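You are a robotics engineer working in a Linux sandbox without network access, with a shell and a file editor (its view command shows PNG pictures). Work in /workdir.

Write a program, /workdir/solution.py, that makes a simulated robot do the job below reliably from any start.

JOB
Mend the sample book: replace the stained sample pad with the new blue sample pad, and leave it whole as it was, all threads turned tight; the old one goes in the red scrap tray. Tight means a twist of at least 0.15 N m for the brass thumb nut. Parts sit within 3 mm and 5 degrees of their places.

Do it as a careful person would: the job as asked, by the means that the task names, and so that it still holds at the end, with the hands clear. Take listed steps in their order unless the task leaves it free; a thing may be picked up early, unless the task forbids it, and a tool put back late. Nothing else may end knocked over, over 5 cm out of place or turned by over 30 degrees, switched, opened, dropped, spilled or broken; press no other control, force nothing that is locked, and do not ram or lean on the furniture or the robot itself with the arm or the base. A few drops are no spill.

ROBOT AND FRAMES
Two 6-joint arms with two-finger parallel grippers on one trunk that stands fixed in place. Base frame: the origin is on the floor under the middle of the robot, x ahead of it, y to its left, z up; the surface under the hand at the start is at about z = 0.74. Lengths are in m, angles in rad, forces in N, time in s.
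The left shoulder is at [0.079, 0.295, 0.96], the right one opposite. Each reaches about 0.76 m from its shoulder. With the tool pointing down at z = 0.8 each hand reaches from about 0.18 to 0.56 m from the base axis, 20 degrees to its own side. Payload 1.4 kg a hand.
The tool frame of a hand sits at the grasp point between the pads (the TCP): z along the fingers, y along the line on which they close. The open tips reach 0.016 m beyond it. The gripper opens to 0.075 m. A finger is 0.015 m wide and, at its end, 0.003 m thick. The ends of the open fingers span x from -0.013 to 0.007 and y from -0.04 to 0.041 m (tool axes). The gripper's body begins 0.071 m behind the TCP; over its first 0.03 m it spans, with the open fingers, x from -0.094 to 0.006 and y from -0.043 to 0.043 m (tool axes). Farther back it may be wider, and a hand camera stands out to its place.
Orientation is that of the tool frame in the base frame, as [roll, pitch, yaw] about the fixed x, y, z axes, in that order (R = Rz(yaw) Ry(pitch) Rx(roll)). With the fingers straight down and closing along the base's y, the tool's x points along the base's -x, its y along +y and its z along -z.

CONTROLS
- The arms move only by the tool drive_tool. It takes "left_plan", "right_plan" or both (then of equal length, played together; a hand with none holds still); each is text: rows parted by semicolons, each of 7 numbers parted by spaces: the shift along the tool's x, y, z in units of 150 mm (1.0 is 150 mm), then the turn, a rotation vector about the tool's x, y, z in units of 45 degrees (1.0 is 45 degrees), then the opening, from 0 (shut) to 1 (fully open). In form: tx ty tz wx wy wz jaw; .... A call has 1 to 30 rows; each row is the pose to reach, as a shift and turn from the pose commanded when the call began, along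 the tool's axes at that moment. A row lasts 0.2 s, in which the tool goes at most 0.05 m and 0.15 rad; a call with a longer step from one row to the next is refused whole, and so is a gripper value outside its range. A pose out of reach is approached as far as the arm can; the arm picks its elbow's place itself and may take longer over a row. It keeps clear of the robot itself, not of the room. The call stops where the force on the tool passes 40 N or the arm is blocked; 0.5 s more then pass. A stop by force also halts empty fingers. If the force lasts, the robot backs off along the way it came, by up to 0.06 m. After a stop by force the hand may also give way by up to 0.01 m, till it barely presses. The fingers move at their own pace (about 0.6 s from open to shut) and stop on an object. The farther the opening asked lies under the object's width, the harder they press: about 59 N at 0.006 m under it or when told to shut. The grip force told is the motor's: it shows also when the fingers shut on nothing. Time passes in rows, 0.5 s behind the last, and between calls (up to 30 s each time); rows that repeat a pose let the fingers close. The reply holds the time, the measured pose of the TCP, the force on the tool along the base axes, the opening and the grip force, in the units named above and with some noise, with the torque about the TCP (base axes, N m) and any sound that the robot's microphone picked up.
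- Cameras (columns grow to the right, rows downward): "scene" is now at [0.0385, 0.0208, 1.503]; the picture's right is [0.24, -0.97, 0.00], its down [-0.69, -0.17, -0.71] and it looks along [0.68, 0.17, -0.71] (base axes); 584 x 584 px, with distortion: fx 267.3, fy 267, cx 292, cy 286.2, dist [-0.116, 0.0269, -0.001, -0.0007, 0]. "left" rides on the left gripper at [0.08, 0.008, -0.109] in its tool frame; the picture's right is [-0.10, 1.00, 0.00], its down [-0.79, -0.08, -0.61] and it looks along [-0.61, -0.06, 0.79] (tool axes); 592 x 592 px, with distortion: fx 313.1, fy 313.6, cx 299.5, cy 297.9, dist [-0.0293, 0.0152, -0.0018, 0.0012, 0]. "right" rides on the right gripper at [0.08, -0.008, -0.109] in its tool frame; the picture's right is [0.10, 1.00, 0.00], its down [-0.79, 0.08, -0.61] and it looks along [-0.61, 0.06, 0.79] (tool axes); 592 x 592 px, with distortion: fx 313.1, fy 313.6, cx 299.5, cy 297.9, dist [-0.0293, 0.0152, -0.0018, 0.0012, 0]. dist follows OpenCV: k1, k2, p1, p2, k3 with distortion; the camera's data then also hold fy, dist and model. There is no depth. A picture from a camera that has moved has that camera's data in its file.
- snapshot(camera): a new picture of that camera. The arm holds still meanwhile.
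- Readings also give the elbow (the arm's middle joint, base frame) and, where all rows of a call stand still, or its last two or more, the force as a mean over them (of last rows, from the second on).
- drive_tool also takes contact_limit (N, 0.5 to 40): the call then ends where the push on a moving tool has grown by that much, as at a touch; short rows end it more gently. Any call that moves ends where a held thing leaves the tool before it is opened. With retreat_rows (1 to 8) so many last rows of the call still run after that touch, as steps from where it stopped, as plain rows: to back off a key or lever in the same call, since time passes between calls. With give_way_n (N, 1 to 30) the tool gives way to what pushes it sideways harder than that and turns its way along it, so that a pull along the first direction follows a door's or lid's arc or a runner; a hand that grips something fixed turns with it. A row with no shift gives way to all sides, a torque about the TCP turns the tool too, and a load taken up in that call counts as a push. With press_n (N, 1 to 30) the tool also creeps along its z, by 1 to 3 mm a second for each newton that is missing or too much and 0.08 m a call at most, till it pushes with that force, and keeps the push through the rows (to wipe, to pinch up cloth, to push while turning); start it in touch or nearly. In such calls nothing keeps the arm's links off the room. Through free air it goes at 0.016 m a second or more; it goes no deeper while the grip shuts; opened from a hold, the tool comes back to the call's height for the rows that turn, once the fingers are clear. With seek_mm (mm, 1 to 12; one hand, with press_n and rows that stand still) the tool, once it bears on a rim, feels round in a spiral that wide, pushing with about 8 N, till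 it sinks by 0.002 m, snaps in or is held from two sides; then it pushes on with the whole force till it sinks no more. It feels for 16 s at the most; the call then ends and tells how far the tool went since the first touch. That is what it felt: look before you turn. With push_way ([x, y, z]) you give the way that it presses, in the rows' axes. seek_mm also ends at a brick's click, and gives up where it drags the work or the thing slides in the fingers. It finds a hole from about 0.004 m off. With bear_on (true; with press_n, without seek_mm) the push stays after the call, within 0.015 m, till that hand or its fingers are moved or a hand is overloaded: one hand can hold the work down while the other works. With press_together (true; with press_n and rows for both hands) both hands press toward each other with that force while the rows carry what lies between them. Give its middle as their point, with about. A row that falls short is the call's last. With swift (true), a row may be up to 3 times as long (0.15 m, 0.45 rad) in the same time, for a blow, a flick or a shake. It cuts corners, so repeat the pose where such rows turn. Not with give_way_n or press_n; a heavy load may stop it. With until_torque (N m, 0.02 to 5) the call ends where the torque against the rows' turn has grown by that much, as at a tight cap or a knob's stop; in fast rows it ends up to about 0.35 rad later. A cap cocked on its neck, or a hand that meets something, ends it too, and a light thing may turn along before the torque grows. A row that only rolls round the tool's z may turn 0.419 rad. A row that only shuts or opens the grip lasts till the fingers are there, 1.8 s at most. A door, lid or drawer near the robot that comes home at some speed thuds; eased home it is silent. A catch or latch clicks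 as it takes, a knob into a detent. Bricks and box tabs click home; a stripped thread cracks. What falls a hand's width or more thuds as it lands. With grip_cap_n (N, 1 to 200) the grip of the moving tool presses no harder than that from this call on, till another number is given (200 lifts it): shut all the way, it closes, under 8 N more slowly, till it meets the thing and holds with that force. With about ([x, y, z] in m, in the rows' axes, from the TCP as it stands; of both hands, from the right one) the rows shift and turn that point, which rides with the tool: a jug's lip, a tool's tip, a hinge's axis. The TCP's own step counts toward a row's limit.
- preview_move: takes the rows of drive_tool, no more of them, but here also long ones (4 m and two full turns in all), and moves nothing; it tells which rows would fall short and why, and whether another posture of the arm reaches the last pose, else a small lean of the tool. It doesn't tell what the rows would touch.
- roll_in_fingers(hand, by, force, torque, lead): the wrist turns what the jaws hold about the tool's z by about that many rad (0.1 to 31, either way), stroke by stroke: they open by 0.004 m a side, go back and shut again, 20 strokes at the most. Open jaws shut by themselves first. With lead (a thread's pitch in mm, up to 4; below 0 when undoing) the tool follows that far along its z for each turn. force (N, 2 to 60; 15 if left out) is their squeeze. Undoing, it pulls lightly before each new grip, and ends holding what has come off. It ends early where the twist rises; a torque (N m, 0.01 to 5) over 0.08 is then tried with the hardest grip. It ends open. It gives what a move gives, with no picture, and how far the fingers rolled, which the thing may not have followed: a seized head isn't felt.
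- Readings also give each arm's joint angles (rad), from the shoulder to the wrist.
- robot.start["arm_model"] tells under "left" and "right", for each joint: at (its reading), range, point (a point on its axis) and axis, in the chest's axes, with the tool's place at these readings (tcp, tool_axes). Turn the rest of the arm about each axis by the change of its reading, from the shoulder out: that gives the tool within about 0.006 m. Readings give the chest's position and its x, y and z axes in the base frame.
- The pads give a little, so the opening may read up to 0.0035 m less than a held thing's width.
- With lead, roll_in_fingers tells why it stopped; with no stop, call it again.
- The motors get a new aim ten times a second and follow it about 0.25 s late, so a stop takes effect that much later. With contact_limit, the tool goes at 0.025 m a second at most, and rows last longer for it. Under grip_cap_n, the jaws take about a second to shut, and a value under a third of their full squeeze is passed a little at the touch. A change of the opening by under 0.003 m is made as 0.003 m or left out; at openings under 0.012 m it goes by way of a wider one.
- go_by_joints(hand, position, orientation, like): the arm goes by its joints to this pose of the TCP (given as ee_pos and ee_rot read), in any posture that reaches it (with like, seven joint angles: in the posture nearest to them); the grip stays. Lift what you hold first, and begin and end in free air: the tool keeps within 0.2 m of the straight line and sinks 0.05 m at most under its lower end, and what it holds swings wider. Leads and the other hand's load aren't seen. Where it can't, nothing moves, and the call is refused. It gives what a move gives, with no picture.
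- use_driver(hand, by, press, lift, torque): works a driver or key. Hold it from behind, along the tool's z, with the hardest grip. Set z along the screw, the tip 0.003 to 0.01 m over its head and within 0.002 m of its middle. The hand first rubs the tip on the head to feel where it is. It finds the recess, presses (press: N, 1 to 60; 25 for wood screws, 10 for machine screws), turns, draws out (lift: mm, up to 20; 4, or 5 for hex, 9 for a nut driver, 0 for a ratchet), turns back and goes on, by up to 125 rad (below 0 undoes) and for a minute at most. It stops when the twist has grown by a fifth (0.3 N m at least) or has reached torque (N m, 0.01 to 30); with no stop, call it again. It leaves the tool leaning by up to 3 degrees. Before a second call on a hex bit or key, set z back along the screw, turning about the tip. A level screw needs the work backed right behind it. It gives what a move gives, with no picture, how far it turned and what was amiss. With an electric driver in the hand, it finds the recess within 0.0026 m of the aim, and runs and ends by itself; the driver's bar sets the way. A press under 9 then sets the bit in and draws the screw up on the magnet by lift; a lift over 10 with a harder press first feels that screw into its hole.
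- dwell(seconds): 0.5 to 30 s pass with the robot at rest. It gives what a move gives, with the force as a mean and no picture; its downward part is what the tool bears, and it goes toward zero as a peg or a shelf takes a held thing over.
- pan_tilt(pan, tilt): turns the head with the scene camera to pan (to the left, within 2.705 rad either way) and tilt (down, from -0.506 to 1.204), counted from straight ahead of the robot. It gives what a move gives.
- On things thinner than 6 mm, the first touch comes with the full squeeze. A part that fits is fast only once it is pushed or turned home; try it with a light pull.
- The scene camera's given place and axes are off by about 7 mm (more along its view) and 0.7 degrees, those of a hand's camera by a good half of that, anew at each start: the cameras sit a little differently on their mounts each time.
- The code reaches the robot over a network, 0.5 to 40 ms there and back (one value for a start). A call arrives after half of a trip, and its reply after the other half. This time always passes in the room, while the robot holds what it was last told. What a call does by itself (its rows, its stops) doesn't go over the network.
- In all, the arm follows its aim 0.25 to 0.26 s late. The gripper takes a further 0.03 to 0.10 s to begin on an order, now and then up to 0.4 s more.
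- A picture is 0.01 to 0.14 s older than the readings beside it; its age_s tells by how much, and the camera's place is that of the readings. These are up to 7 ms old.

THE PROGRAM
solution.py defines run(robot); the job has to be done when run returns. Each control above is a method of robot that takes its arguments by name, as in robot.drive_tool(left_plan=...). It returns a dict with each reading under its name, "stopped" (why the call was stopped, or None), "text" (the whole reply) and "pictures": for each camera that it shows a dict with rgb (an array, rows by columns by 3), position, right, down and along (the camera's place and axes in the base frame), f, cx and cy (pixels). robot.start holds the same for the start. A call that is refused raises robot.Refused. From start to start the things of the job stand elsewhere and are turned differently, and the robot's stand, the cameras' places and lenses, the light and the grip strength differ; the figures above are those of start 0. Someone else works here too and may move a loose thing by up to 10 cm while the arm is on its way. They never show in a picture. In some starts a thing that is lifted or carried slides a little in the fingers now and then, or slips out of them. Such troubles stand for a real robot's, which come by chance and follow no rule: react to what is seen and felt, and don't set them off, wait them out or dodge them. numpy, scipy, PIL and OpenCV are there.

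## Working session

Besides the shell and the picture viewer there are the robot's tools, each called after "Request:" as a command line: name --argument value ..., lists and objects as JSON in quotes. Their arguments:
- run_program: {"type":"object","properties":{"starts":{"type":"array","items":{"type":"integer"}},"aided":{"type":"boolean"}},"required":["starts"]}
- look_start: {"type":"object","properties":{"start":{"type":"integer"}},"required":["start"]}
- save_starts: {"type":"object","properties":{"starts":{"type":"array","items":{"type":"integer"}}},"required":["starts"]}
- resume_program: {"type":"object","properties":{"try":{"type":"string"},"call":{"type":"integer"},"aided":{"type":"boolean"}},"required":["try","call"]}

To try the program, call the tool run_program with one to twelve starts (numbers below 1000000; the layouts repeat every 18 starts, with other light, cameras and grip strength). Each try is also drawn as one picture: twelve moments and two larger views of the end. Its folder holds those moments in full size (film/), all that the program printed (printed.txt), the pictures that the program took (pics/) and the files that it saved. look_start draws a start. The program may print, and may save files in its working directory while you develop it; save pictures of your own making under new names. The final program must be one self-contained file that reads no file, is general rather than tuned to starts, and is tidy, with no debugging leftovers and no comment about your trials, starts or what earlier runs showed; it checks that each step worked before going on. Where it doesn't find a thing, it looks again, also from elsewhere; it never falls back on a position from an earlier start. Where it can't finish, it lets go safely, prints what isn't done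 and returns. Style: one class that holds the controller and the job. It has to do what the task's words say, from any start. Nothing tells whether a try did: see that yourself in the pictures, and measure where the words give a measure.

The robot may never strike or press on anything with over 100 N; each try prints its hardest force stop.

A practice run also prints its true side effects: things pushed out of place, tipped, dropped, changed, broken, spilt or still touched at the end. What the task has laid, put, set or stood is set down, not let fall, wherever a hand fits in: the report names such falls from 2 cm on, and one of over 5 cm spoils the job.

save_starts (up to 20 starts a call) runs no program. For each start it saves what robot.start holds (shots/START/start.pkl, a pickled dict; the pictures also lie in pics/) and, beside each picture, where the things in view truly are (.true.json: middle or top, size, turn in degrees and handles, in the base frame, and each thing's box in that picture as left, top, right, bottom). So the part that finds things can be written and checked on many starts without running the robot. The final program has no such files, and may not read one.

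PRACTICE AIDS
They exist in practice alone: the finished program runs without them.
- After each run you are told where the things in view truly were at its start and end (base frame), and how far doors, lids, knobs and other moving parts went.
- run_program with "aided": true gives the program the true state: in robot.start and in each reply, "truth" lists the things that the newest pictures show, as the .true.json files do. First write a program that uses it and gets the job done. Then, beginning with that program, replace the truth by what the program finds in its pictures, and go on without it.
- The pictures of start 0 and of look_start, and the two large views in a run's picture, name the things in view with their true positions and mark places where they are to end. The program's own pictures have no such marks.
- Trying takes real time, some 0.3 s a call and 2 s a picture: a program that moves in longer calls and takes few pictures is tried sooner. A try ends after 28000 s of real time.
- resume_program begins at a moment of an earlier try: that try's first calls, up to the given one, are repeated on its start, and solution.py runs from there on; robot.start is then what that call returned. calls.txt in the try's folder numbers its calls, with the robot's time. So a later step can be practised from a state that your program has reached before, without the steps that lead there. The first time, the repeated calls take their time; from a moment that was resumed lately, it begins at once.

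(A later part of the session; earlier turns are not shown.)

```bash
cd /workdir && cat dev/p4_job.py dev/dbg.py dev/exp.py
```

```text
    # ------------------------------------------------------------ the book

    def slide_book(self, *route):
        """Slide the book along a route of poses, as far as the arm reaches."""
        book = self.book
        for short in np.arange(0, 0.045, 0.005):
            poses = route[:-1] + (self.nearer(route[-1], short),)
            grips = (grip for grip in grips_on(book) if self.possible(book.pose @ grip, book)
                     and all(self.reachable(pose @ grip) for pose in poses))
            grip = next(grips, None)
            if grip is not None:
                break
        else:
            return self.rake(book)
        self.close_on(book, grip, 2 * COVER[1], 40)
        grip = inv(levelled(book.pose, TABLE)) @ self.hand()
        self.move(*(raised(pose @ grip, 0.003) for pose in poses), step=0.008)
        self.settle(poses[-1] @ grip, (0.001, 0.001, 0.004))
        self.let_go()
        self.move(raised(self.arm.aim, 0.05), step=0.01)

    def book_is_at(self, pose, distance, angle):
        return apart(self.book.pose, pose) < distance and abs(wrap(yaw_of(self.book.pose) - yaw_of(pose))) < angle

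    def choose_bench(self):
        """A place that the book can slide to, where it lies across the arm and the wrist turns freely over it."""
        book, bearing = self.book, self.bearing(self.book.pose)
        near, body = self.ahead(np.clip(bearing, -0.45, -0.25), 0.34), points_in([corners_of(book)])
        across = np.pi / 2 * np.sign(wrap(yaw_of(book.pose) - bearing))

        def cost(bench):
            route = [shifted(book.pose, share * (bench - book.pose)[:3, 3]) for share in np.linspace(0.15, 1, 9)]
            points = np.vstack([apply(pose, body) for pose in route + [bench]])
            room = min([gap_to(other, points).min() for other in self.others(book)] + [0.02])
            return norm(bench[:3, 3] - near) - 5 * room

        spots = islice(self.free_spots(book, near, [self.bearing(frame(near)) + across]), 150)
        bench = min(spots, key=cost, default=frame(near))
        return upright(bench[:3, 3], self.bearing(bench) + across)

    def fetch_book(self):
        """See that the book lies on the bench."""
        self.use(self.left)
        for _ in range(5):
            self.find(self.book)
            if self.bench is None:
                self.home, self.bench = levelled(self.book.pose, TABLE), self.choose_bench()
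            if self.book_is_at(self.bench, 0.025, 0.25):
                return
            self.slide_book(upright(self.bench[:3, 3], yaw_of(self.book.pose)), self.bench)
        raise Setback("the book can't be brought within reach")

    def return_book(self):
        self.use(self.left)
        self.find(self.book)
        for _ in range(3):
            if not self.book_is_at(self.home, 0.003, 0.04):
                self.slide_book(upright((*self.book.pose[:2, 3], TABLE), yaw_of(self.home)), self.home)
                self.find(self.book)
        if not self.book_is_at(self.home, 0.045, 0.3):
            raise Setback("the book isn't back in its place")

    def take_off(self, part):
        """Lift the uppermost part off the posts and lay it on the table."""
        self.fetch_book()
        seat = frame((0, 0, part.seat))
        grips = [seat @ raised(grip, part.size[2] - 0.005 - part.hold - 0.002) for grip in islice(grips_on(part), 2)]
        self.close_on(self.book, max(grips, key=lambda grip: self.reachable(self.book.pose @ grip)), 2 * part.size[1])
        self.take_up(part, self.book.pose @ seat)
        self.note_book(self.stack[:-1], ())
        self.lift_off()
        self.put_aside()
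        self.find(part)

    def lift_off(self):
        """Draw the held part straight up and off the posts, and see that the book stays behind."""
        start = shifted(self.arm.aim, (self.hand() - self.arm.aim)[:3, 3])
        self.move(raised(start, TABLE + POST_TOP + 0.016 - (start @ self.load)[2, 3]), step=0.003)
        self.track(self.book, self.view_past_load())

    def put_on(self, part):
        """Pick a part up by its middle and thread it on the posts."""
        self.fetch_book()
        over = frame((0, 0, POST_TOP + 0.012))
        for _ in range(3):
            grip, goal = self.plan_carry(part, lambda: self.rest_spots(part))
            if norm(grip[:2, 3]) < 0.005 and grip[2, 2] < -0.999:
                break
            self.pick(part, grip)
            self.set_down(goal)
        self.pick(part, grip)
        self.travel(levelled(self.book.pose, TABLE) @ over @ frame((0.02 * np.sign(grip[1, 1]), -0.025, 0.004)) @ inv(self.load))
        self.track(self.book, self.view_past_load())
        pose = levelled(self.book.pose) @ frame((0, 0, POST_TOP + 0.003)) @ inv(self.load)
        self.move(raised(pose, 0.008), pose, step=0.008)
        self.settle(pose, (0.0005, 0.0005, 0.003))
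        self.rock_down(self.book.pose[2, 3] + part.seat)
        self.let_go()
        self.note_book(self.stack + [part], ())
        self.find(self.book)

    def rock_down(self, floor):
        """Let the held part sink to the height floor under a light touch, rocking it so that it doesn't catch."""
        centre, beat, stuck = self.arm.aim, 0, 0
        pivot, height = (centre @ self.load)[:3, 3], (self.hand() @ self.load)[2, 3]
        while height > floor + 0.0015:
            radius, top, path = min(0.002 + 0.0007 * stuck, 0.005), self.hand()[2, 3] - 0.001, []
            for share in np.linspace(0, 1, 22):
                beat += 1
                sway = radius * np.sin(0.55 * beat) * np.array([np.cos(0.13 * beat), np.sin(0.13 * beat), 0])
                pose = upright(pivot + sway, 0.015 * np.sin(0.37 * beat)) @ frame(-pivot) @ centre
                path.append(at_height(pose, top - share * (0.002 if stuck else 0.004)))
            self.drive(path)
            before, height = height, (self.hand() @ self.load)[2, 3]
            stuck = stuck + 1 if before - height < 0.001 else 0
            print(f'   rock {(height - floor) * 1e3:.1f}')  #DBG
            if stuck > 1 and height < floor + 0.0035:
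                break
            if stuck > 8 or beat > 800:
                raise Setback(f"the {self.held.name} doesn't go down on the posts")

    # ------------------------------------------------------------ the nuts

    def grip_nut(self, post, rise, roll, force):
        """Grip the nut on a post with the wrist rolled; return the nut's pose."""
        foot = frame(POSTS[post] + (0, 0, NUT_SEAT + rise))
        heading = self.bearing(self.book.pose @ foot) + roll - yaw_of(self.book.pose)
        grip = foot @ hand_pose((0, 0, self.nuts[post].hold + TIP), heading) @ frame(OFF_TIP)
        if norm((self.book.pose @ grip - self.arm.aim)[:3, 3]) < 0.02:
            self.move(self.book.pose @ grip)
        self.close_on(self.book, grip, 2 * NUT_RADIUS, force)
        return self.book.pose @ foot

    def roll_nut(self, by, drift=(0, 0, 0)):
        """Turn the gripped nut, following its thread; return the twist that the wrist puts out."""
        start, count = self.arm.aim, int(np.ceil(abs(by) / 0.125))
        axis = apply(start, -np.array(OFF_TIP))
        self.drive([upright(axis + share * np.add(drift, (0, 0, LEAD * by)), share * by) @ frame(-axis) @ start
                    for share in np.arange(1, count + 1) / count])
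        lag = joints_for(self.arm, self.arm.sent)[0] - joints_for(self.arm, self.reading())[0]
        return np.sign(by) * STIFFNESS[5] * lag[5]

    def spin_nut(self, post, by):
        """Turn a loose nut by a whole stroke, leading the book back toward the bench meanwhile."""
        drift = apply(self.bench, POSTS[post]) - apply(levelled(self.book.pose, TABLE), POSTS[post])
        before = self.hand() @ frame(-np.array(OFF_TIP))
        effort = self.roll_nut(by, 0.8 * drift.clip(-0.005, 0.005))
        self.book.pose = shifted(self.book.pose, (self.hand() @ frame(-np.array(OFF_TIP)) - before)[:3, 3] * (1, 1, 0))
        show(self, f'   spin {effort:.3f}')  #DBG

    def unscrew(self, post):
        """Turn a nut off its post and lay it on the table. Pressing on it keeps the book from turning along."""
        self.fetch_book()
        for push in (18, 25, 32):
            self.grip_nut(post, 0, -SWING, 200)
            self.bear_down(push)
            for _ in range(10):
                effort = self.roll_nut(0.12)
                show(self, f'   break {effort:.3f}')  #DBG
            self.bear_down(0)
            self.let_go()
            self.track(self.book)
            break
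        for stroke in range(13):
            foot = self.grip_nut(post, min(THREAD, LEAD * 2 * SWING * stroke), -SWING, 30)
            load = inv(self.hand()) @ foot
            self.spin_nut(post, 2 * SWING)
            if stroke < 12:
                self.let_go()
        self.take_up(self.nuts[post], self.hand() @ load)
        self.note_book(self.stack, self.posts - {post})
        self.lift_off()
        self.put_aside()
        self.find(self.nuts[post])

    def start_nut(self, post):
        """Set a nut on the cover, where its place is seen exactly, and from there on its post."""
        nut, book = self.nuts[post], self.book
        self.fetch_book()
        rests = [levelled(book.pose, TABLE) @ upright((0, 0.012, NUT_SEAT), yaw) for yaw in np.arange(8) * np.pi / 4]
        grip, rest = self.plan_carry(nut, lambda: rests)
        self.pick(nut, grip)
        self.set_down(rest, book)
        heading = yaw_of(book.pose) + (0 if post else np.pi)
        grip = hand_pose((0, 0, nut.hold + TIP), heading - yaw_of(nut.pose)) @ frame(OFF_TIP)
        self.close_on(nut, grip, 2 * NUT_RADIUS)
        view = self.hand_view()
        self.track(book, view)
        nut.pose = levelled(nut.pose, (book.pose @ frame((0, 0.012, NUT_SEAT)))[2, 3])
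        self.track(nut, view)
        floor = nut.pose[2, 3]
        self.held, self.load, nut.pose = nut, inv(view.hand) @ nut.pose, None
        print('   nut in hand', self.load[:3, 3] * 1e3, floor)  #DBG
        self.move(raised(self.arm.aim, 0.018), step=0.004)
        for peck in range(16):
            miss = 0.0006 * np.sqrt(peck) * np.array([np.cos(2.4 * peck), np.sin(2.4 * peck), 0])
            goal = np.r_[apply(book.pose, POSTS[post] + (0, 0, POST_TOP) + miss)[:2], floor + 0.0105]
            pose = shifted(self.arm.aim, goal - (self.arm.aim @ self.load)[:3, 3])
            self.move(at_height(self.arm.aim, pose[2, 3] + 0.005), raised(pose, 0.005), pose, step=0.006)
            self.settle(pose, (0.0003, 0.0003, 0.0012), 8)
            show(self, f'   hover {(self.hand() - pose)[:3, 3] * 1e3}')  #DBG
            start, axis = self.arm.aim, (self.arm.aim @ self.load)[:3, 3]
            depth = start[2, 3] - pose[2, 3] + 0.009
            self.drive([upright(axis - (0, 0, depth * min(1, beat / 10)), 0.06 * np.sin(beat * np.pi / 3.5))
                        @ frame(-axis) @ start for beat in range(1, 15)])
            height = (self.hand() @ self.load)[2, 3] - floor
            show(self, f'   peck {peck} {height * 1e3:.1f} {(self.hand() - pose)[:2, 3] * 1e3}')  #DBG
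            if height < 0.0062:
                break
        else:
            raise Setback("the thumb nut doesn't go on its post")
        self.let_go()
        self.screwed[post] = 0.0
        self.note_book(self.stack, self.posts | {post})

    def screw_down(self, post):
        """Spin a nut down, and tighten it while pressing on it."""
        while self.screwed[post] < 4.5 * 2 * np.pi:
            self.grip_nut(post, THREAD - LEAD * self.screwed[post], SWING, 30)
            self.screwed[post] += 2 * SWING
            self.spin_nut(post, -2 * SWING)
            self.let_go()
        efforts = []
        for _ in range(14):
            self.grip_nut(post, max(0, THREAD - LEAD * self.screwed[post]), SWING, 200)
            self.bear_down(20)
            for _ in range(17):
                efforts.append(self.roll_nut(-0.2))
                self.screwed[post] += 0.2
                show(self, f'   tighten {self.screwed[post]:.1f} {efforts[-1]:.3f}')  #DBG
                if efforts[-1] > 0.4:
                    self.tight.add(post)
                    break
            self.roll_nut(efforts[-1] / STIFFNESS[5])
            self.bear_down(0)
            self.let_go()
            if post in self.tight:
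                return
        raise Setback("the thumb nut doesn't get tight")

    # ------------------------------------------------------------ the job

    def tray_spots(self):
        """Poses of a pad on the tray's floor, the roomiest first."""
        tray, corners = self.tray, corners_of(self.old)
        poses = [levelled(tray.pose, TABLE) @ upright((x, y, TRAY_WALL), yaw) for x, y, yaw in product(
            np.linspace(-0.06, 0.06, 9), np.linspace(-0.042, 0.042, 7), np.arange(24) * np.pi / 12)]
        rooms = [(TRAY[:2] - np.abs(apply(inv(tray.pose) @ pose, corners)[:, :2])).min() - TRAY_WALL for pose in poses]
        return [poses[index] for index in np.argsort(rooms)[::-1] if rooms[index] > 0.008]

    def scrap(self):
        """Lay the stained pad in the tray, with the arm that is nearer to it."""
        if self.tray.pose is None:
            self.find(self.tray)
        self.use(self.right if self.tray.pose[1, 3] < 0.02 else self.left)
        if not self.arm.calibrated:
            self.find(self.old)
            self.calibrate_joints(self.old)
        self.find(self.tray)
        grip, goal = self.plan_carry(self.old, self.tray_spots)
        self.pick(self.old, grip)
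        self.set_down(goal, self.tray)
        self.find(self.tray)
        keep(self, 'tray')  #DBG
        self.scrapped = True

    def get_ready(self):
        for self.arm in (self.right, self.left):
            self.park()
            self.calibrate_mount()
        self.find(self.book)
        self.calibrate_joints(self.book)
        views = self.survey()
        for thing in (self.tray, self.board, self.new):
            thing.pose = next((match.pose for match in self.matches_in(views, thing)), None)
        self.fetch_book()
        self.calibrate_joints(self.book)

    def work(self):
        if self.bench is None:
            self.get_ready()
        if self.new not in self.stack:
            while self.posts:
                self.unscrew(max(self.posts))
            while self.old in self.stack:
                self.take_off(self.stack[-1])
            if not self.scrapped:
                self.scrap()
            self.put_on(self.new)
        if self.cover not in self.stack:
            self.put_on(self.cover)
        for post in (0, 1):
            if post not in self.posts:
                self.start_nut(post)
            if post not in self.tight:
                self.screw_down(post)
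        self.return_book()
        self.park()


# ======== development only
import sys, pickle
np.set_printoptions(precision=4, suppress=True, linewidth=200)
_fit = fit_edges; _n=[0]
def draw_fit(view,pose,shape,guess=None,S=2):
    im=cv2.resize(view.rgb,None,fx=S,fy=S,interpolation=cv2.INTER_CUBIC).clip(0,255).astype(np.uint8)
    for P,good,bad in ((guess,(255,255,0),(255,255,0)),(pose,(0,255,0),(255,0,255))):
        e=edge_profiles(view,P,shape,3) if P is not None else None
        if e is None: continue
        w=(e.peaks*(np.abs(e.offsets)<=.5)).max(1)
        for uv,k in zip(e.pixels,w):
            cv2.polylines(im,[((((uv[1:-1] if P is pose else uv[[3,3]])+.5)*S-.5)*16).astype(np.int32)],False,good if k>.08 else bad,1,cv2.LINE_AA,4)
    return im
def fit_edges(view,guess,shape,doubt):
    f=_fit(view,guess,shape,doubt); _n[0]+=1
    name=shape.__qualname__.split('_')[0]
    cv2.imwrite(f'fit{_n[0]:03d}.jpg',draw_fit(view,f.pose,shape,guess)[...,::-1])
    d=twist(inv(guess)@f.pose)
    pickle.dump(dict(view=Record(**{**vars(view),'rgb':view.rgb.astype(np.uint8)}),guess=guess,doubt=doubt,name=name,args=[c.cell_contents for c in shape.__closure__ or ()] if name!='finger' else None,pose=f.pose),open(f'fit{_n[0]:03d}.pkl','wb'))
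    print(f'    fit{_n[0]:03d} {name} share {f.share:.2f} n {f.count:.0f} at',(f.pose[:3,3]*1e3).round(1),f'{np.degrees(yaw_of(f.pose)):.1f} moved',(d[:3]*1e3).round(1),np.degrees(d[3:]).round(1))
    return f
def truth(m,names=None):
    T=sorted([t for t in m.state.get('truth',[]) if 'centre' in t and t['name'][:5] not in('green',) and t['name'][:6]!='red sa'],key=lambda t:norm(t['centre']-m.hand()[:3,3]+[0,0,.012]))[:1]
    T+=[t for t in m.state.get('truth',[]) if t['name']=='sample book']
    return ' | '.join(f"{t['name'][:5]} {[round(c*1e3) for c in t['centre']]} {t['yaw']:.0f} {t['tilt']}" for t in T)
def true_pose(m,name,k=0):
    t=[t for t in m.state['truth'] if t['name']==name][k]
    return upright(t['centre'][:2]+[t['foot_top_z'][0]],np.radians(t['yaw']))
def show(m,tag,names=('sample book','brass thumb nut')):
    h=m.hand(); l=m.state
    print(tag,f"t{l['time']:.0f}",(h[:3,3]*1e3).round(1),'e',((h-m.arm.aim)[:3,3]*1e3).round(1),f'{np.degrees(wrap(heading_of(h)-heading_of(m.arm.aim))):.1f}','Fz',m.read('contact_force')[2],'Tz',m.read('ft_torque')[2],'o',m.read('opening'),m.read('grip_force'),l['stopped'] or '',{k:v for k,v in l.items() if 'sound' in k or 'hear' in k} or '',truth(m,names))
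class Counted:
    def __init__(s,robot): s.r=robot; s.n=0; s.start=robot.start; s.Refused=robot.Refused
    def __getattr__(s,k):
        def f(**kw):
            out=getattr(s.r,k)(**kw); s.n+=1
            snd=[l for l in out['text'].split('\n') if 'sound' in l or 'heard' in l]
            if out.get('stopped') or snd: print('   !!',s.n,k,out.get('stopped'),snd)
            return out
        return f
SIMPLE=('load','free','home','bench','screwed','tight','scrapped','left','right')
def checkpoint(m,name):
    m.move(m.arm.aim); ix=lambda t:[o is t for o in m.things+[m.green]].index(True)
    pickle.dump(dict(start=m._start,simple={k:getattr(m,k) for k in SIMPLE},poses=[t.pose for t in m.things],stack=[ix(t) for t in m.stack],posts=m.posts,side=m.arm.side,n=m.robot.n),open(f'ck_{m.robot.n}.pkl','wb')); print('CHECKPOINT',name,m.robot.n,f"t{m.state['time']:.0f}")
def restore(robot,run,n):
    d=pickle.load(open(f'/workdir/runs/{run}/ck_{n}.pkl','rb'))
    m=Mender(Record(start=d['start'])); m._start=d['start']; vars(m).update(d['simple']); m.arm=getattr(m,d['side'])
    m.note_book([(m.things+[m.green])[i] for i in d['stack']],d['posts'])
    for t,p in zip(m.things,d['poses']): t.pose=p
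    m.robot=Counted(robot); m.robot.n=n; m.state=robot.start
    return m
def _wrap(name,ck):
    f=getattr(Mender,name)
    def g(m,*a,**k):
        tag=name+' '+' '.join(str(getattr(x,'name',x)) for x in a if isinstance(x,(int,Record)))
        if ck and not m.held: checkpoint(m,tag)
        else: print(' >',tag,m.robot.n)
        return f(m,*a,**k)
    setattr(Mender,name,g)
for _k in 'unscrew take_off scrap put_on start_nut screw_down return_book'.split(): _wrap(_k,True)
for _k in 'find survey slide_book pick set_down rake calibrate_joints lift_off'.split(): _wrap(_k,False)
_sj=Mender.set_jaws
def set_jaws(m,o,*a):
    _sj(m,o,*a); show(m,'   shut' if o==0 else '   open')
Mender.set_jaws=set_jaws
def keep(m,name,**more):
    v=m.hand_view(); pickle.dump(dict(view=Record(**{**vars(v),'rgb':v.rgb.astype(np.uint8)}),truth=m.state.get('truth'),read=m.reading(),**more),open(f'v_{name}.pkl','wb'))
    cv2.imwrite(f'v_{name}.png',v.rgb[...,::-1].astype(np.uint8)); return v
_drive=Mender.drive; _lag=open('lag.txt','w',buffering=1)
def drive(m,path,**o):
    ok=_drive(m,path,**o); l=m.state
    print(*np.r_[m.robot.n,joints_for(m.arm,m.arm.sent)[0],joints_for(m.arm,m.reading())[0],m.read('contact_force'),m.read('ft_torque'),m.read('joint angles')].round(5),file=_lag); return ok
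Mender.drive=drive
RESUME=None
def run(robot):
    sys.stdout=open('log.txt','w',buffering=1)
    if RESUME and 'arm_model' not in robot.start or RESUME and robot.start['time']>0: m=restore(robot,*RESUME)
    else: m=Mender(Counted(robot)); m._start=robot.start
    try: m.work()
    except Exception:
        import traceback; traceback.print_exc(file=sys.stdout); keep(m,'end')
```

```bash
cd /workdir && cut -c1-190 runs/022_start9/log.txt | sed -n '1,75p'
```

```text
    fit001 finger share 0.80 n 34 at [ 5.8 -0.8 -3.4] -0.1 moved [ 5.8 -0.8 -3.4] [ 0.3 -0.2 -0.1]
    fit002 finger share 0.96 n 40 at [ 2.3 -0.3 -3. ] 0.1 moved [ 2.3 -0.3 -3. ] [-0.  -0.   0.1]
 > find book 4
 > survey  4
    fit003 book share 0.25 n 16 at [696.6  25.5 741.8] -100.6 moved [12.6 -0.1  1.8] [ 1.9  5.4 -4.7]
    fit004 book share 0.82 n 63 at [557.4 113.6 737.8] -124.0 moved [ 5.  16.  -2.2] [-1. -0. -4.]
 > calibrate_joints book 16
    fit005 book share 0.75 n 58 at [555.1 114.8 739.5] -124.2 moved [ 0.3 -2.6  1.7] [-0.3  1.1 -0.2]
    fit006 book share 0.85 n 66 at [556.6 114.2 738. ] -123.6 moved [-0.  -1.   0.2] [-0.2 -0.1  0.4]
    fit007 book share 0.76 n 37 at [557.  115.2 737.2] -124.1 moved [-1.1 -1.2 -0.6] [-0.3  0.4 -0.1]
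    fit008 book share 0.79 n 63 at [558.8 112.5 737.6] -124.0 moved [ 0.1  1.8 -0.2] [ 0.1 -0.4  0. ]
    fit009 book share 0.72 n 63 at [559.1 115.9 738.3] -123.9 moved [-2.8  0.2  0.5] [0.3 0.2 0.1]
    fit010 book share 0.84 n 46 at [557.2 118.8 736.6] -123.8 moved [-4.3 -3.  -1.3] [-0.5  0.1  0.2]
calib 6 [-0.01 -1.07  1.63 -1.65 -0.63 -1.26] [-0.0001  0.0008 -0.0004 -0.0001  0.0028 -0.0211] 19.924296786358216
 > survey  28
 > find book 38
    fit011 book share 0.28 n 17 at [736.5 232.2 740.8] -108.7 moved [3.3 2.1 0.8] [-0.7 -0.1  3.3]
    fit012 book share 0.13 n 8 at [720.5  75.2 740.7] -103.1 moved [-3.1 -0.   0.7] [ 0.2 -0.2  0.9]
    fit013 book share 0.85 n 67 at [560.7 110.7 740.1] -125.5 moved [0.6 1.6 0.1] [ 0.  -0.2 -0.2]
 > slide_book  41
    fit014 book share 0.86 n 48 at [561.2 114.4 742.8] -125.4 moved [-3.3 -1.8  2.8] [-0.3  0.1  0.1]
    fit015 book share 0.83 n 54 at [561.6 115.1 743.1] -125.2 moved [-0.8 -0.1  3.1] [-0.2  0.1  0.2]
   shut t90 [559.2 112.6 788.9] e [-0.2  0.1 -1.5] -0.0 Fz -0.1 Tz -0.01 o 0.0574 33.7   stain [557, 114, 778] -125 0 | sampl [557, 114, 770] -125 0
   open t101 [374.  110.6 787.4] e [-1.  -1.   0.1] -0.2 Fz -0.2 Tz 0.0 o 0.075 0.0   stain [376, 110, 778] -120 0 | sampl [376, 110, 770] -120 0
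 > find book 57
    fit016 book share 0.25 n 16 at [737.3 237.  740.3] -106.6 moved [-2.8  3.2  0.3] [-0.9  0.5 -2.6]
    fit017 book share 0.18 n 10 at [728.3  77.6 742. ] -107.1 moved [-0.2  6.9  2. ] [-0.   0.2 -3.1]
    fit018 book share 0.01 n 1 at [563.5 114.4 743.6] -125.7 moved [-0.6  2.   0.6] [-0.   0.  -0.6]
 > survey  60
    fit019 book share 0.82 n 65 at [376.3 109.1 738.7] -120.5 moved [-0.3  2.5 -1.3] [-0.3 -0.3 -0.5]
 > calibrate_joints book 72
    fit020 book share 0.80 n 46 at [373.8 108.7 738.3] -120.5 moved [ 1.5 -2.  -0.4] [-0.4 -0.  -0. ]
    fit021 book share 0.78 n 69 at [376.  108.3 737.2] -120.2 moved [ 0.8  0.1 -1.5] [ 0.3 -0.   0.3]
    fit022 book share 0.83 n 66 at [376.5 109.4 739. ] -120.4 moved [-0.3 -0.   0.3] [0. 0. 0.]
    fit023 book share 0.83 n 66 at [376.8 109.2 737.4] -120.3 moved [-0.3  0.3 -1.3] [0.2 0.1 0.1]
    fit024 book share 0.78 n 60 at [377.6 111.5 737.8] -120.4 moved [-2.8 -0.1 -0.9] [0.2 0.1 0.1]
    fit025 book share 0.81 n 46 at [375.1 112.3 737.2] -120.3 moved [-2.2 -2.7 -1.5] [-0.5 -0.1  0.2]
calib 6 [ 0.   -0.62  0.94 -1.56 -0.44 -1.2 ] [-0.0026  0.0004  0.0016  0.0003  0.0007  0.0035] 17.175532052859182
CHECKPOINT unscrew 1 85 t154
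 > find book 85
    fit026 book share 0.81 n 65 at [376.9 108.6 740.4] -120.5 moved [3.3 1.9 0.4] [-0.2 -0.  -0.5]
    fit027 book share 0.81 n 64 at [376.9 108.6 740.4] -120.5 moved [-0.2 -0.1  0.4] [-0.2 -0.  -0.2]
    fit028 book share 0.82 n 51 at [374.7 106.7 741. ] -120.5 moved [ 2.7 -0.9  1. ] [ 0.4 -0.3  0. ]
    fit029 book share 0.81 n 33 at [373.6 106.4 740.3] -120.3 moved [ 0.9 -0.8  0.3] [-0.  -0.6  0.2]
   shut t167 [365.5  58.  812.4] e [1.9 0.5 2.6] 0.0 Fz 2.7 Tz -0.04 o 0.0232 58.8   brass [365, 58, 799] -120 0 | sampl [376, 110, 770] -120 0
   break 0.235 t170 [364.2  58.9 810.3] e [0.8 1.2 0.5] -1.1 Fz 17.4 Tz -0.11 o 0.0232 58.5   brass [365, 58, 799] -114 0 | sampl [376, 110, 770] -120 0
   break 0.145 t171 [363.1  57.9 810.4] e [-0.  -0.   0.6] -0.9 Fz 17.9 Tz -0.21 o 0.0232 59.2   brass [365, 58, 799] -107 0 | sampl [376, 110, 770] -120 0
   break 0.151 t172 [363.1  57.9 810.5] e [ 0.4 -0.2  0.6] -1.0 Fz 18.8 Tz -0.21 o 0.0232 58.8   brass [365, 58, 799] -101 0 | sampl [376, 109, 770] -120 0
   break 0.110 t173 [363.8  59.  810.3] e [1.4 0.7 0.4] -0.6 Fz 16.6 Tz -0.13 o 0.0232 58.8   brass [365, 58, 799] -94 0 | sampl [376, 109, 770] -120 0
   break 0.164 t173 [363.7  59.3 810.2] e [1.6 1.  0.3] -0.9 Fz 16.5 Tz -0.13 o 0.0232 58.9   brass [365, 58, 799] -87 0 | sampl [376, 109, 770] -120 0
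   break 0.135 t174 [363.5  59.1 810.1] e [1.7 0.8 0.2] -0.8 Fz 16.4 Tz -0.14 o 0.0232 59.1   brass [365, 58, 799] -80 0 | sampl [376, 109, 770] -120 0
   break 0.140 t175 [362.8  58.  810.4] e [ 1.4 -0.4  0.5] -0.9 Fz 14.1 Tz -0.13 o 0.0232 58.7   brass [365, 58, 799] -73 0 | sampl [376, 109, 770] -120 0
   break 0.119 t176 [363.7  59.1 810.5] e [2.7 0.8 0.5] -0.6 Fz 16.5 Tz -0.14 o 0.0232 59.2   brass [365, 58, 799] -66 0 | sampl [376, 109, 770] -120 0
   break 0.179 t176 [363.8  59.1 810.5] e [3.1 0.9 0.5] -0.9 Fz 20.0 Tz -0.15 o 0.0232 59.2   brass [365, 58, 799] -60 0 | sampl [376, 109, 770] -120 0
   break 0.129 t177 [363.3  58.4 810.5] e [3.  0.3 0.5] -0.8 Fz 16.6 Tz -0.15 o 0.0232 59.7   brass [365, 58, 799] -53 0 | sampl [376, 109, 770] -120 0
   open t181 [363.5  58.7 812.6] e [0.3 1.1 0.6] -0.1 Fz -0.6 Tz -0.03 o 0.0442 0.1   brass [365, 58, 799] -52 0 | sampl [376, 109, 770] -120 0
    fit030 book share 0.74 n 31 at [376.  106.4 741.2] -120.1 moved [-1.2  2.1  1.2] [-0.3 -0.6  0.2]
    fit031 book share 0.87 n 50 at [373.7 106.4 740.8] -120.3 moved [ 1.2 -2.   0.8] [ 0.1 -0.5 -0.2]
    fit032 book share 0.84 n 34 at [373.2 106.2 741. ] -120.0 moved [ 0.4 -0.3  1. ] [-0.1 -0.6  0.2]
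   shut t188 [364.2  57.4 814. ] e [-0.9  1.7 -3. ] 0.0 Fz 0.4 Tz 0.02 o 0.0238 28.9   brass [365, 58, 799] -52 0 | sampl [376, 109, 770] -120 0
   spin 0.111 t194 [363.9  56.8 814.4] e [-1.1  1.8 -3. ] -0.6 Fz 0.1 Tz -0.17 o 0.0238 28.1   brass [364, 57, 799] 140 0 | sampl [374, 108, 770] -120 0
   open t197 [362.6  56.6 813.5] e [-1.3 -0.2  0.1] -0.8 Fz -0.3 Tz 0.02 o 0.0448 0.0   brass [363, 57, 799] 140 0 | sampl [374, 108, 770] -120 0
    fit033 book share 0.82 n 36 at [373.  105.6 741. ] -120.3 moved [ 5.8 -0.8  1. ] [ 0.  -0.7 -0.2]
    fit034 book share 0.83 n 34 at [372.3 105.6 741. ] -120.4 moved [ 0.4 -0.7  1. ] [-0.  -0.6 -0.1]
   shut t208 [363.7  56.4 815.9] e [-1.9  1.8 -1.6] 0.0 Fz 0.2 Tz -0.13 o 0.0238 27.7   brass [364, 57, 799] 140 0 | sampl [375, 108, 770] -120 0
   spin 0.117 t214 [362.   55.  816.2] e [-3.9  1.1 -1.8] -0.9 Fz -0.1 Tz -0.05 o 0.0238 27.9   brass [362, 56, 800] -26 0 | sampl [374, 107, 770] -120 0
   open t216 [361.3  54.5 815.7] e [-0.7 -0.5  0.5] -0.4 Fz 0.0 Tz -0.03 o 0.0448 0.0   brass [362, 56, 800] -25 0 | sampl [374, 107, 770] -120 0
    fit035 book share 0.84 n 36 at [371.5 103.8 740.9] -120.6 moved [5.7 0.1 0.9] [ 0.  -0.6 -0.2]
    fit036 book share 0.83 n 34 at [371.8 104.8 740.2] -120.3 moved [-1.  -0.2  0.2] [ 0.  -0.7  0.3]
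   shut t228 [361.1  55.8 814.7] e [ 0.1  1.1 -1.6] -0.0 Fz 0.0 Tz 0.04 o 0.0235 28.8   brass [361, 57, 800] -26 0 | sampl [373, 108, 770] -121 0
   spin 0.099 t235 [359.7  55.  814.2] e [-1.6  1.  -2.6] -0.7 Fz 1.3 Tz -0.08 o 0.0235 27.6   brass [360, 55, 800] 166 0 | sampl [372, 106, 770] -121 0
   open t236 [359.   54.8 814.1] e [-0.6 -0.2  0.9] -0.8 Fz 0.7 Tz -0.01 o 0.0445 0.1   brass [360, 55, 800] 166 0 | sampl [371, 106, 770] -121 0
    fit037 book share 0.80 n 35 at [369.8 102.8 740.9] -121.2 moved [ 7.2 -0.9  0.9] [ 0.1 -0.7 -0.9]
    fit038 book share 0.82 n 34 at [369.8 104.2 740.5] -121.1 moved [-1.2 -0.7  0.5] [-0.  -0.6  0.1]
   shut t250 [358.9  55.5 812.7] e [-0.1  0.6 -0.6] 0.1 Fz 0.6 Tz 0.02 o 0.0238 28.8   brass [359, 56, 800] 165 0 | sampl [371, 107, 770] -121 0
```

```bash
cd /workdir && cut -c1-210 runs/022_start9/log.txt | sed -n '76,140p'; echo ...; cut -c1-210 runs/022_start9/log.txt | tail -42; cat dev/fits.py dev/lib.py dev/mont.py
```

```text
   spin 0.120 t257 [357.9  55.  812.5] e [-1.4  0.7 -1.2] -0.8 Fz -0.3 Tz -0.08 o 0.0238 28.7   brass [358, 56, 801] -1 0 | sampl [371, 107, 770] -121 0
   open t259 [357.4  54.8 812.5] e [-0.5 -0.2  1. ] -0.6 Fz -0.3 Tz 0.01 o 0.0448 0.1   brass [358, 56, 801] -1 0 | sampl [370, 107, 770] -121 0
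    fit039 book share 0.81 n 35 at [368.5 103.8 740.8] -121.8 moved [ 5.9 -1.1  0.8] [ 0.1 -0.7 -0.7]
    fit040 book share 0.82 n 34 at [368.1 103.7 740.8] -122.0 moved [ 0.3 -0.3  0.8] [-0.  -0.6 -0.1]
   shut t270 [359.   54.9 818. ] e [ 0.6  1.8 -1.4] 0.2 Fz 0.9 Tz -0.04 o 0.0235 28.9   brass [359, 55, 801] 0 0 | sampl [371, 106, 770] -121 0
   spin 0.123 t277 [357.3  53.2 818.2] e [-1.3  0.7 -1.6] -0.7 Fz -0.5 Tz -0.05 o 0.0235 28.4   brass [358, 54, 801] -167 0 | sampl [370, 105, 770] -121 0
   open t280 [356.3  53.3 817.8] e [-1.   0.1  0.6] -0.9 Fz -0.2 Tz 0.0 o 0.0445 0.0   brass [357, 54, 801] -167 0 | sampl [370, 105, 770] -121 0
    fit041 book share 0.79 n 35 at [367.6 101.8 740.8] -121.8 moved [5.5 0.3 0.8] [-0.  -0.6  0.2]
    fit042 book share 0.82 n 34 at [367.6 101.7 740.5] -121.8 moved [0.1 0.1 0.5] [ 0.  -0.7  0. ]
   shut t291 [357.1  53.6 814.7] e [0.9 1.3 0.4] 0.0 Fz 0.1 Tz -0.05 o 0.0238 28.2   brass [357, 54, 801] -167 0 | sampl [370, 105, 770] -121 0
   spin 0.156 t298 [356.6  52.5 814.4] e [ 0.1  0.9 -0.3] -0.9 Fz 0.7 Tz -0.07 o 0.0238 28.4   brass [357, 53, 802] 26 0 | sampl [369, 104, 770] -121 0
   open t300 [356.   52.3 814.2] e [-0.6 -0.2  0.8] -0.6 Fz 0.5 Tz -0.01 o 0.0448 0.0   brass [357, 53, 802] 26 0 | sampl [369, 104, 770] -121 0
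    fit043 book share 0.81 n 35 at [367.2 102.6 740.4] -121.5 moved [ 4.2 -1.8  0.4] [-0.  -0.7  0.3]
    fit044 book share 0.82 n 34 at [366.6 101.1 740.8] -121.6 moved [1.6 0.3 0.8] [-0.1 -0.7 -0.2]
    fit045 book share 0.76 n 31 at [366.5 100.9 740.3] -121.6 moved [0.2 0.1 0.3] [-0.1 -0.7  0.1]
   shut t312 [357.1  52.9 815.7] e [ 0.4 -0.  -0.2] 0.1 Fz 0.4 Tz -0.02 o 0.0235 28.1   brass [357, 53, 802] 26 0 | sampl [369, 104, 770] -121 0
   spin 0.161 t318 [356.2  52.3 815.6] e [-0.7  0.  -0.8] -0.9 Fz 0.4 Tz -0.07 o 0.0235 28.2   brass [357, 53, 802] -140 0 | sampl [369, 104, 770] -121 0
   open t320 [355.8  52.1 815.6] e [-0.4 -0.2  1. ] -1.0 Fz -1.1 Tz 0.03 o 0.0445 0.0   brass [357, 53, 802] -140 0 | sampl [369, 104, 770] -121 0
    fit046 book share 0.80 n 35 at [366.8 101.1 740.9] -121.7 moved [ 4.6 -0.3  0.9] [ 0.  -0.5 -0.2]
    fit047 book share 0.84 n 35 at [366.4 101.4 740.6] -121.7 moved [-0.  -0.5  0.6] [-0.1 -0.6  0.1]
   shut t331 [356.5  53.4 817.5] e [-0.4  2.8 -2.6] 0.2 Fz -0.4 Tz 0.09 o 0.0238 29.1   brass [357, 53, 802] -140 0 | sampl [369, 104, 770] -121 0
   spin 0.081 t338 [355.6  50.8 817.8] e [-1.5  0.8 -2.7] -0.6 Fz 0.1 Tz -0.08 o 0.0238 28.3   brass [355, 51, 802] 53 0 | sampl [368, 102, 770] -122 0
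   open t340 [355.1  50.8 817.5] e [-0.5  0.   0.7] -0.8 Fz 0.3 Tz 0.06 o 0.0448 0.1   brass [355, 51, 802] 53 0 | sampl [368, 102, 770] -121 0
    fit048 book share 0.83 n 36 at [365.8  98.7 741. ] -121.9 moved [ 5.8 -0.6  1. ] [ 0.1 -0.7 -0.2]
    fit049 book share 0.81 n 33 at [365.3  99.  740.9] -122.0 moved [ 0.1 -0.5  0.9] [-0.  -0.6 -0.1]
   shut t352 [355.3  50.5 817.5] e [ 0.9  0.4 -2.1] 0.0 Fz 0.8 Tz 0.0 o 0.0235 28.5   brass [355, 51, 802] 54 0 | sampl [368, 102, 770] -121 0
   spin 0.134 t359 [353.8  49.8 817.1] e [-0.7  0.3 -2.9] -0.8 Fz 0.5 Tz -0.1 o 0.0235 27.7   brass [354, 50, 803] -111 0 | sampl [367, 101, 770] -122 0
   open t360 [351.7  49.8 815.3] e [-2.1  0.  -0.9] -0.3 Fz -0.7 Tz -0.03 o 0.0445 0.0   brass [354, 50, 803] -111 0 | sampl [367, 101, 770] -122 0
    fit050 book share 0.77 n 35 at [364.6  97.5 740.9] -122.2 moved [6.1 0.2 0.9] [ 0.1 -0.7 -0.2]
    fit051 book share 0.79 n 33 at [364.6  98.5 740.7] -122.1 moved [-0.9 -0.5  0.7] [-0.  -0.6  0.1]
   shut t374 [353.9  49.5 817.6] e [ 0.9  1.9 -1.6] -0.0 Fz -0.2 Tz 0.04 o 0.0238 27.5   brass [354, 50, 803] -111 0 | sampl [367, 101, 770] -122 0
   spin 0.095 t380 [352.4  48.9 817.5] e [-0.8  1.8 -2.1] -0.6 Fz 0.0 Tz -0.11 o 0.0238 28.0   brass [353, 49, 803] 82 0 | sampl [366, 100, 770] -122 0
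   open t382 [351.6  50.3 815.9] e [-0.8  1.4 -0.7] -0.5 Fz -0.4 Tz -0.04 o 0.0448 0.1   brass [353, 49, 803] 82 0 | sampl [366, 100, 770] -122 0
    fit052 book share 0.76 n 34 at [363.9  96.8 741.1] -122.4 moved [6.4 0.3 1.1] [ 0.  -0.6 -0.3]
    fit053 book share 0.80 n 40 at [363.7  97.1 741.2] -122.4 moved [-0.1 -0.3  1.2] [ 0.2 -0.4 -0. ]
    fit054 book share 0.81 n 33 at [363.5  97.  740.8] -122.3 moved [ 0.2 -0.2  0.8] [ 0.  -0.6  0.1]
   shut t400 [352.   48.2 819.1] e [ 0.1  1.1 -2.5] -0.2 Fz -0.4 Tz -0.05 o 0.0235 27.5   brass [353, 49, 803] 82 0 | sampl [366, 100, 770] -122 0
   spin 0.094 t406 [351.7  48.2 819.2] e [-0.2  1.7 -2.8] -0.5 Fz 0.7 Tz -0.13 o 0.0235 27.3   brass [351, 48, 804] -82 0 | sampl [364, 99, 770] -122 0
   open t409 [350.8  47.9 818.9] e [-0.9 -0.3  0.7] -0.5 Fz 0.1 Tz 0.0 o 0.0445 0.0   brass [351, 48, 804] -82 0 | sampl [364, 99, 770] -122 0
    fit055 book share 0.75 n 33 at [362.6  95.7 741. ] -122.7 moved [ 7.4 -0.7  1. ] [ 0.1 -0.6 -0.3]
    fit056 book share 0.80 n 33 at [362.6  96.2 740.7] -122.6 moved [-0.4 -0.3  0.7] [-0.  -0.7  0.1]
   shut t420 [351.6  46.9 819.7] e [-0.   1.8 -0.4] -0.1 Fz 0.8 Tz -0.04 o 0.0238 27.9   brass [352, 48, 804] -82 0 | sampl [365, 99, 770] -122 0
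   spin 0.098 t426 [350.5  45.8 819.6] e [-1.2  1.2 -0.9] -0.6 Fz 0.0 Tz -0.11 o 0.0238 28.3   brass [351, 47, 804] 112 1 | sampl [365, 99, 770] -122 0
   open t429 [350.6  46.8 818.9] e [0.1 1.  0.3] -0.4 Fz -0.2 Tz 0.02 o 0.0448 0.0   brass [351, 47, 804] 113 0 | sampl [365, 99, 770] -122 0
    fit057 book share 0.76 n 34 at [362.9  95.6 741. ] -122.5 moved [4.7 0.  1. ] [ 0.1 -0.6  0.1]
    fit058 book share 0.82 n 41 at [362.4  95.5 741.1] -122.5 moved [ 0.4 -0.3  1.1] [ 0.2 -0.6 -0.1]
   shut t440 [351.9  46.3 820.5] e [ 0.1  0.6 -0.2] 0.0 Fz 0.8 Tz -0.11 o 0.0235 29.3   brass [352, 47, 804] 115 0 | sampl [365, 98, 770] -122 0
   spin 0.037 t446 [351.2  47.3 819.5] e [-0.7  2.1 -1.6] -0.2 Fz 0.2 Tz -0.11 o 0.0235 29.0   brass [352, 47, 804] -50 1 | sampl [365, 98, 770] -122 0
 > lift_off  294
    fit059 nut share 0.55 n 5 at [351.7  50.9 809.7] 72.1 moved [ 0.2  0.1 -0. ] [ 0.  0. -0.]
    fit060 book share 0.88 n 35 at [365.3 100.7 740.7] -122.1 moved [ 0.4 -0.2  0.7] [-0.1 -0.3  0.5]
 > set_down  296
   open t460 [331.1 356.  760.7] e [-0.  -0.   1.2] -0.0 Fz 0.9 Tz 0.0 o 0.0445 0.1   brass [332, 355, 747] 148 0 | sampl [365, 98, 770] -122 0
 > find thumb nut 303
   open t466 [330.1 353.4 798.1] e [-0.2 -0.1 -0.1] -0.1 Fz -0.1 Tz -0.01 o 0.075 0.0   brass [332, 355, 747] 148 0 | sampl [365, 98, 770] -122 0
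    fit061 nut share 0.60 n 12 at [331.9 356.3 739.9] -0.0 moved [ 1.6 -1.3 -0.1] [ 0.  0. -0.]
    fit062 nut share 0.60 n 12 at [331.9 356.3 739.9] -90.0 moved [-2.7  1.6 -0.1] [-0.  0. -0.]
CHECKPOINT unscrew 0 307 t467
 > find book 307
    fit063 book share 0.81 n 68 at [365.6  96.8 740.4] -122.5 moved [3.2 2.2 0.4] [-0.1 -0.  -2.5]
    fit064 book share 0.81 n 67 at [365.6  96.7 740.4] -122.5 moved [ 3.2  2.3 -0.3] [-0.   0.2 -0.4]
    fit065 book share 0.81 n 55 at [364.   97.1 740.7] -122.2 moved [ 0.6 -1.5  0.7] [ 0.2 -0.2  0.3]
    fit066 book share 0.82 n 33 at [363.4  96.1 740.1] -122.2 moved [ 1.2 -0.   0.1] [ 0.2 -0.1 -0.1]
   shut t481 [405.  134.9 811. ] e [0.6 0.5 0.6] -0.0 Fz 0.7 Tz 0.02 o 0.0238 59.4   brass [404, 133, 799] -121 0 | sampl [364, 98, 770] -121 0
   break 0.214 t484 [403.5 134.5 809.4] e [-0.6  0.  -1. ] -1.2 Fz 16.3 Tz -0.15 o 0.0238 59.2   brass [404, 133, 799] -116 0 | sampl [364, 98, 770] -121 0
...
    fit105 nut share 0.71 n 6 at [367.5 306.7 740. ] -0.0 moved [ 2.  -0.8  0. ] [ 0.  0. -0.]
    fit106 nut share 0.67 n 13 at [332.2 356.7 740. ] -0.0 moved [-1.4  1.2 -0.1] [ 0.  0. -0.]
CHECKPOINT take_off cover 544 t787
 > find book 544
    fit107 book share 0.71 n 60 at [357.5  86.5 740.7] -119.3 moved [-0.4  1.4  0.7] [-0.1 -0.1  0.7]
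    fit108 book share 0.71 n 60 at [357.5  86.5 740.7] -119.3 moved [3.1 3.3 1.4] [ 0.3 -0.1 -0.1]
 > slide_book  546
    fit109 book share 0.82 n 54 at [354.9  84.6 740.8] -119.4 moved [ 3.  -1.4  0.8] [-0.   0.  -0.1]
    fit110 book share 0.82 n 43 at [354.1  84.2 741. ] -119.4 moved [ 0.7 -0.5  1. ] [-0.1 -0.2  0.1]
   shut t801 [355.7  88.1 788.4] e [1.5 2.2 0.3] -0.1 Fz 1.3 Tz -0.01 o 0.0574 34.5   stain [357, 88, 778] -119 0 | sampl [356, 88, 770] -118 0
   open t807 [379.  117.4 788.8] e [-0.2 -0.2  0.8] 0.1 Fz 1.0 Tz 0.04 o 0.075 0.0   stain [379, 116, 778] -119 0 | sampl [378, 116, 770] -119 0
 > find book 561
    fit111 book share 0.72 n 62 at [380.5 116.5 740.6] -119.9 moved [-1.4  1.9  0.6] [-0.2  0.1  0.1]
    fit112 book share 0.43 n 35 at [362.1  82.8 739.4] -119.9 moved [-2.7  7.6 -1.5] [ 0.4  0.1 -0.5]
    fit113 book share 0.67 n 57 at [380.3 116.5 740.2] -120.2 moved [3.5 1.9 0.2] [-0.3 -0.2 -0.2]
    fit114 book share 0.67 n 57 at [380.3 116.5 740.3] -120.2 moved [ 0.1 -0.2 -0.3] [-0.1 -0.3 -0.3]
    fit115 book share 0.88 n 58 at [377. 114. 740.] -120.2 moved [ 3.8 -1.6  0. ] [-0.3 -0.4  0. ]
    fit116 book share 0.84 n 48 at [376.5 113.1 740.5] -120.3 moved [1.  0.  0.5] [-0.2 -0.2 -0.2]
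   shut t825 [378.7 116.7 800.6] e [2.5 1.6 1.3] -0.1 Fz 1.3 Tz -0.03 o 0.0568 59.4   front [378, 117, 788] -120 0 | sampl [378, 116, 770] -119 0
 > lift_off  574
    fit117 cover share 0.72 n 35 at [376.5 116.3 810.7] -120.0 moved [-0.5  0.1  0.2] [ 0.  -0.3  0.2]
    fit118 book share 0.00 n 0 at [376.5 113.1 740. ] -120.3 moved [0. 0. 0.] [0. 0. 0.]
Traceback (most recent call last):
  File "solution.py", line 1414, in run
    try: m.work()
         ~~~~~~^^
  File "solution.py", line 1321, in work
    self.take_off(self.stack[-1])
    ~~~~~~~~~~~~~^^^^^^^^^^^^^^^^
  File "solution.py", line 1393, in g
    return f(m,*a,**k)
  File "solution.py", line 1106, in take_off
    self.lift_off()
    ~~~~~~~~~~~~~^^
  File "solution.py", line 1393, in g
    return f(m,*a,**k)
  File "solution.py", line 1114, in lift_off
    self.track(self.book, self.view_past_load())
    ~~~~~~~~~~^^^^^^^^^^^^^^^^^^^^^^^^^^^^^^^^^^
  File "solution.py", line 784, in track
    raise Setback(f"the {thing.name} isn't where it was")
<run_path>.Setback: the book isn't where it was
"""crops round fits: fits.py dir half scale cols [raw] n n n"""
import sys,pickle,numpy as np,cv2
sys.path.insert(0,'dev')
from mont import mont
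exec(open('dev/p1_geom.py').read()+open('dev/p2_vis.py').read())
d,half,scale,cols=sys.argv[1],int(sys.argv[2]),float(sys.argv[3]),int(sys.argv[4]); ims=[]; raw=False
for n in sys.argv[5:]:
    if n=='raw': raw=not raw; continue
    if not n.isdigit(): d=n; continue
    f=pickle.load(open(f'runs/{d}/fit{int(n):03d}.pkl','rb')); im=cv2.imread(f'runs/{d}/fit{int(n):03d}.jpg')[...,::-1]
    if raw: im=cv2.resize(f['view'].rgb,None,fx=2,fy=2,interpolation=cv2.INTER_CUBIC)
    u,v=(project(f['view'],np.array([0,0,.04 if f['name']=='book' else .007]),f['pose']).clip(half,im.shape[0]//2-half)*2).astype(int)
    im=cv2.resize(im[v-2*half:v+2*half,u-2*half:u+2*half],None,fx=scale/2,fy=scale/2,interpolation=cv2.INTER_AREA if scale<2 else cv2.INTER_CUBIC)
    im=(255*(im/255)**.8).astype(np.uint8)
    cv2.putText(im,d[4:]+' '+n,(3,14),0,.5,(255,255,0)); ims.append(im)
mont(ims,cols=cols)
import sys,pickle,glob,json,os,re; sys.path.insert(0,'/workdir/dev')
exec(''.join(open(f'/workdir/dev/{f}.py').read() for f in('p1_geom','p2_vis','p2b_find')))
from mont import mont
np.set_printoptions(precision=3,suppress=True,linewidth=200)
def load(fn):
    d=pickle.load(open(fn,'rb'))
    if 'view' in d: d['view'].rgb=d['view'].rgb.astype(np.float32)
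    return d
def ortho(view,pose,hx,hy,res=.0002,z=0):
    x,y=np.meshgrid(np.arange(-hx,hx,res),np.arange(hy,-hy,-res))
    return sample(view.rgb,project(view,np.stack([x,y,0*x+z],-1),pose)).clip(0,255).astype(np.uint8)
BOARDS={2:(.616,.388,-82),3:(.639,.371,-80),4:(.634,.51,-92),13:(.59,.375,-96),14:(.61,.372,-79),16:(.635,.351,-96)}
def truths(run):
    from lay import things
    s=int(run.split('start')[-1])%18
    T={n:upright(t['centre'][:2]+[t['centre'][2]-t['size'][2]/2],np.radians(t['yaw'])) for n,t in things(s).items() if 'centre' in t}
    if s in BOARDS: T['spare pad board']=upright((*BOARDS[s][:2],TABLE),np.radians(BOARDS[s][2]))
    return T
RUNS=sorted(glob.glob('/workdir/runs/019_*')+glob.glob('/workdir/runs/02[01]_*'))
_s=open('/workdir/dev/dbg.py').read(); exec(_s[_s.index('def draw_fit'):_s.index('def fit_edges')])
import sys
from PIL import Image, ImageDraw
def mont(files,out='/tmp/a.png',cols=3,crop=None,scale=1):
    ims=[Image.open(f).convert('RGB') if isinstance(f,str) else Image.fromarray(f) for f in files]
    if crop: ims=[i.crop(crop) for i in ims]
    if scale!=1: ims=[i.resize((int(i.width*scale),int(i.height*scale)),Image.BICUBIC) for i in ims]
    w=max(i.width for i in ims);h=max(i.height for i in ims)
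    cols=min(cols,len(ims))
    W=Image.new('RGB',(w*cols,h*((len(ims)+cols-1)//cols)))
    for k,i in enumerate(ims):
        if isinstance(files[k],str): ImageDraw.Draw(i).text((3,3),files[k].replace('runs/','').replace('/pics',''),fill=(255,255,0))
        W.paste(i,(w*(k%cols),h*(k//cols)))
    W.save(out)
if __name__=='__main__':
    a=sys.argv[1:]; kw={}
    while '=' in a[0]:
        k,v=a.pop(0).split('='); kw[k]=v if k=='out' else eval(v)
    mont(a,**kw)
```

```bash
cd /workdir && python3 dev/mont.py cols=3 scale=0.5 runs/022_start9/fit011.jpg runs/022_start9/fit016.jpg runs/022_start9/fit111.jpg runs/022_start9/fit116.jpg runs/022_start9/fit117.jpg runs/022_start9/fit060.jpg
```

```text
(no output)
```

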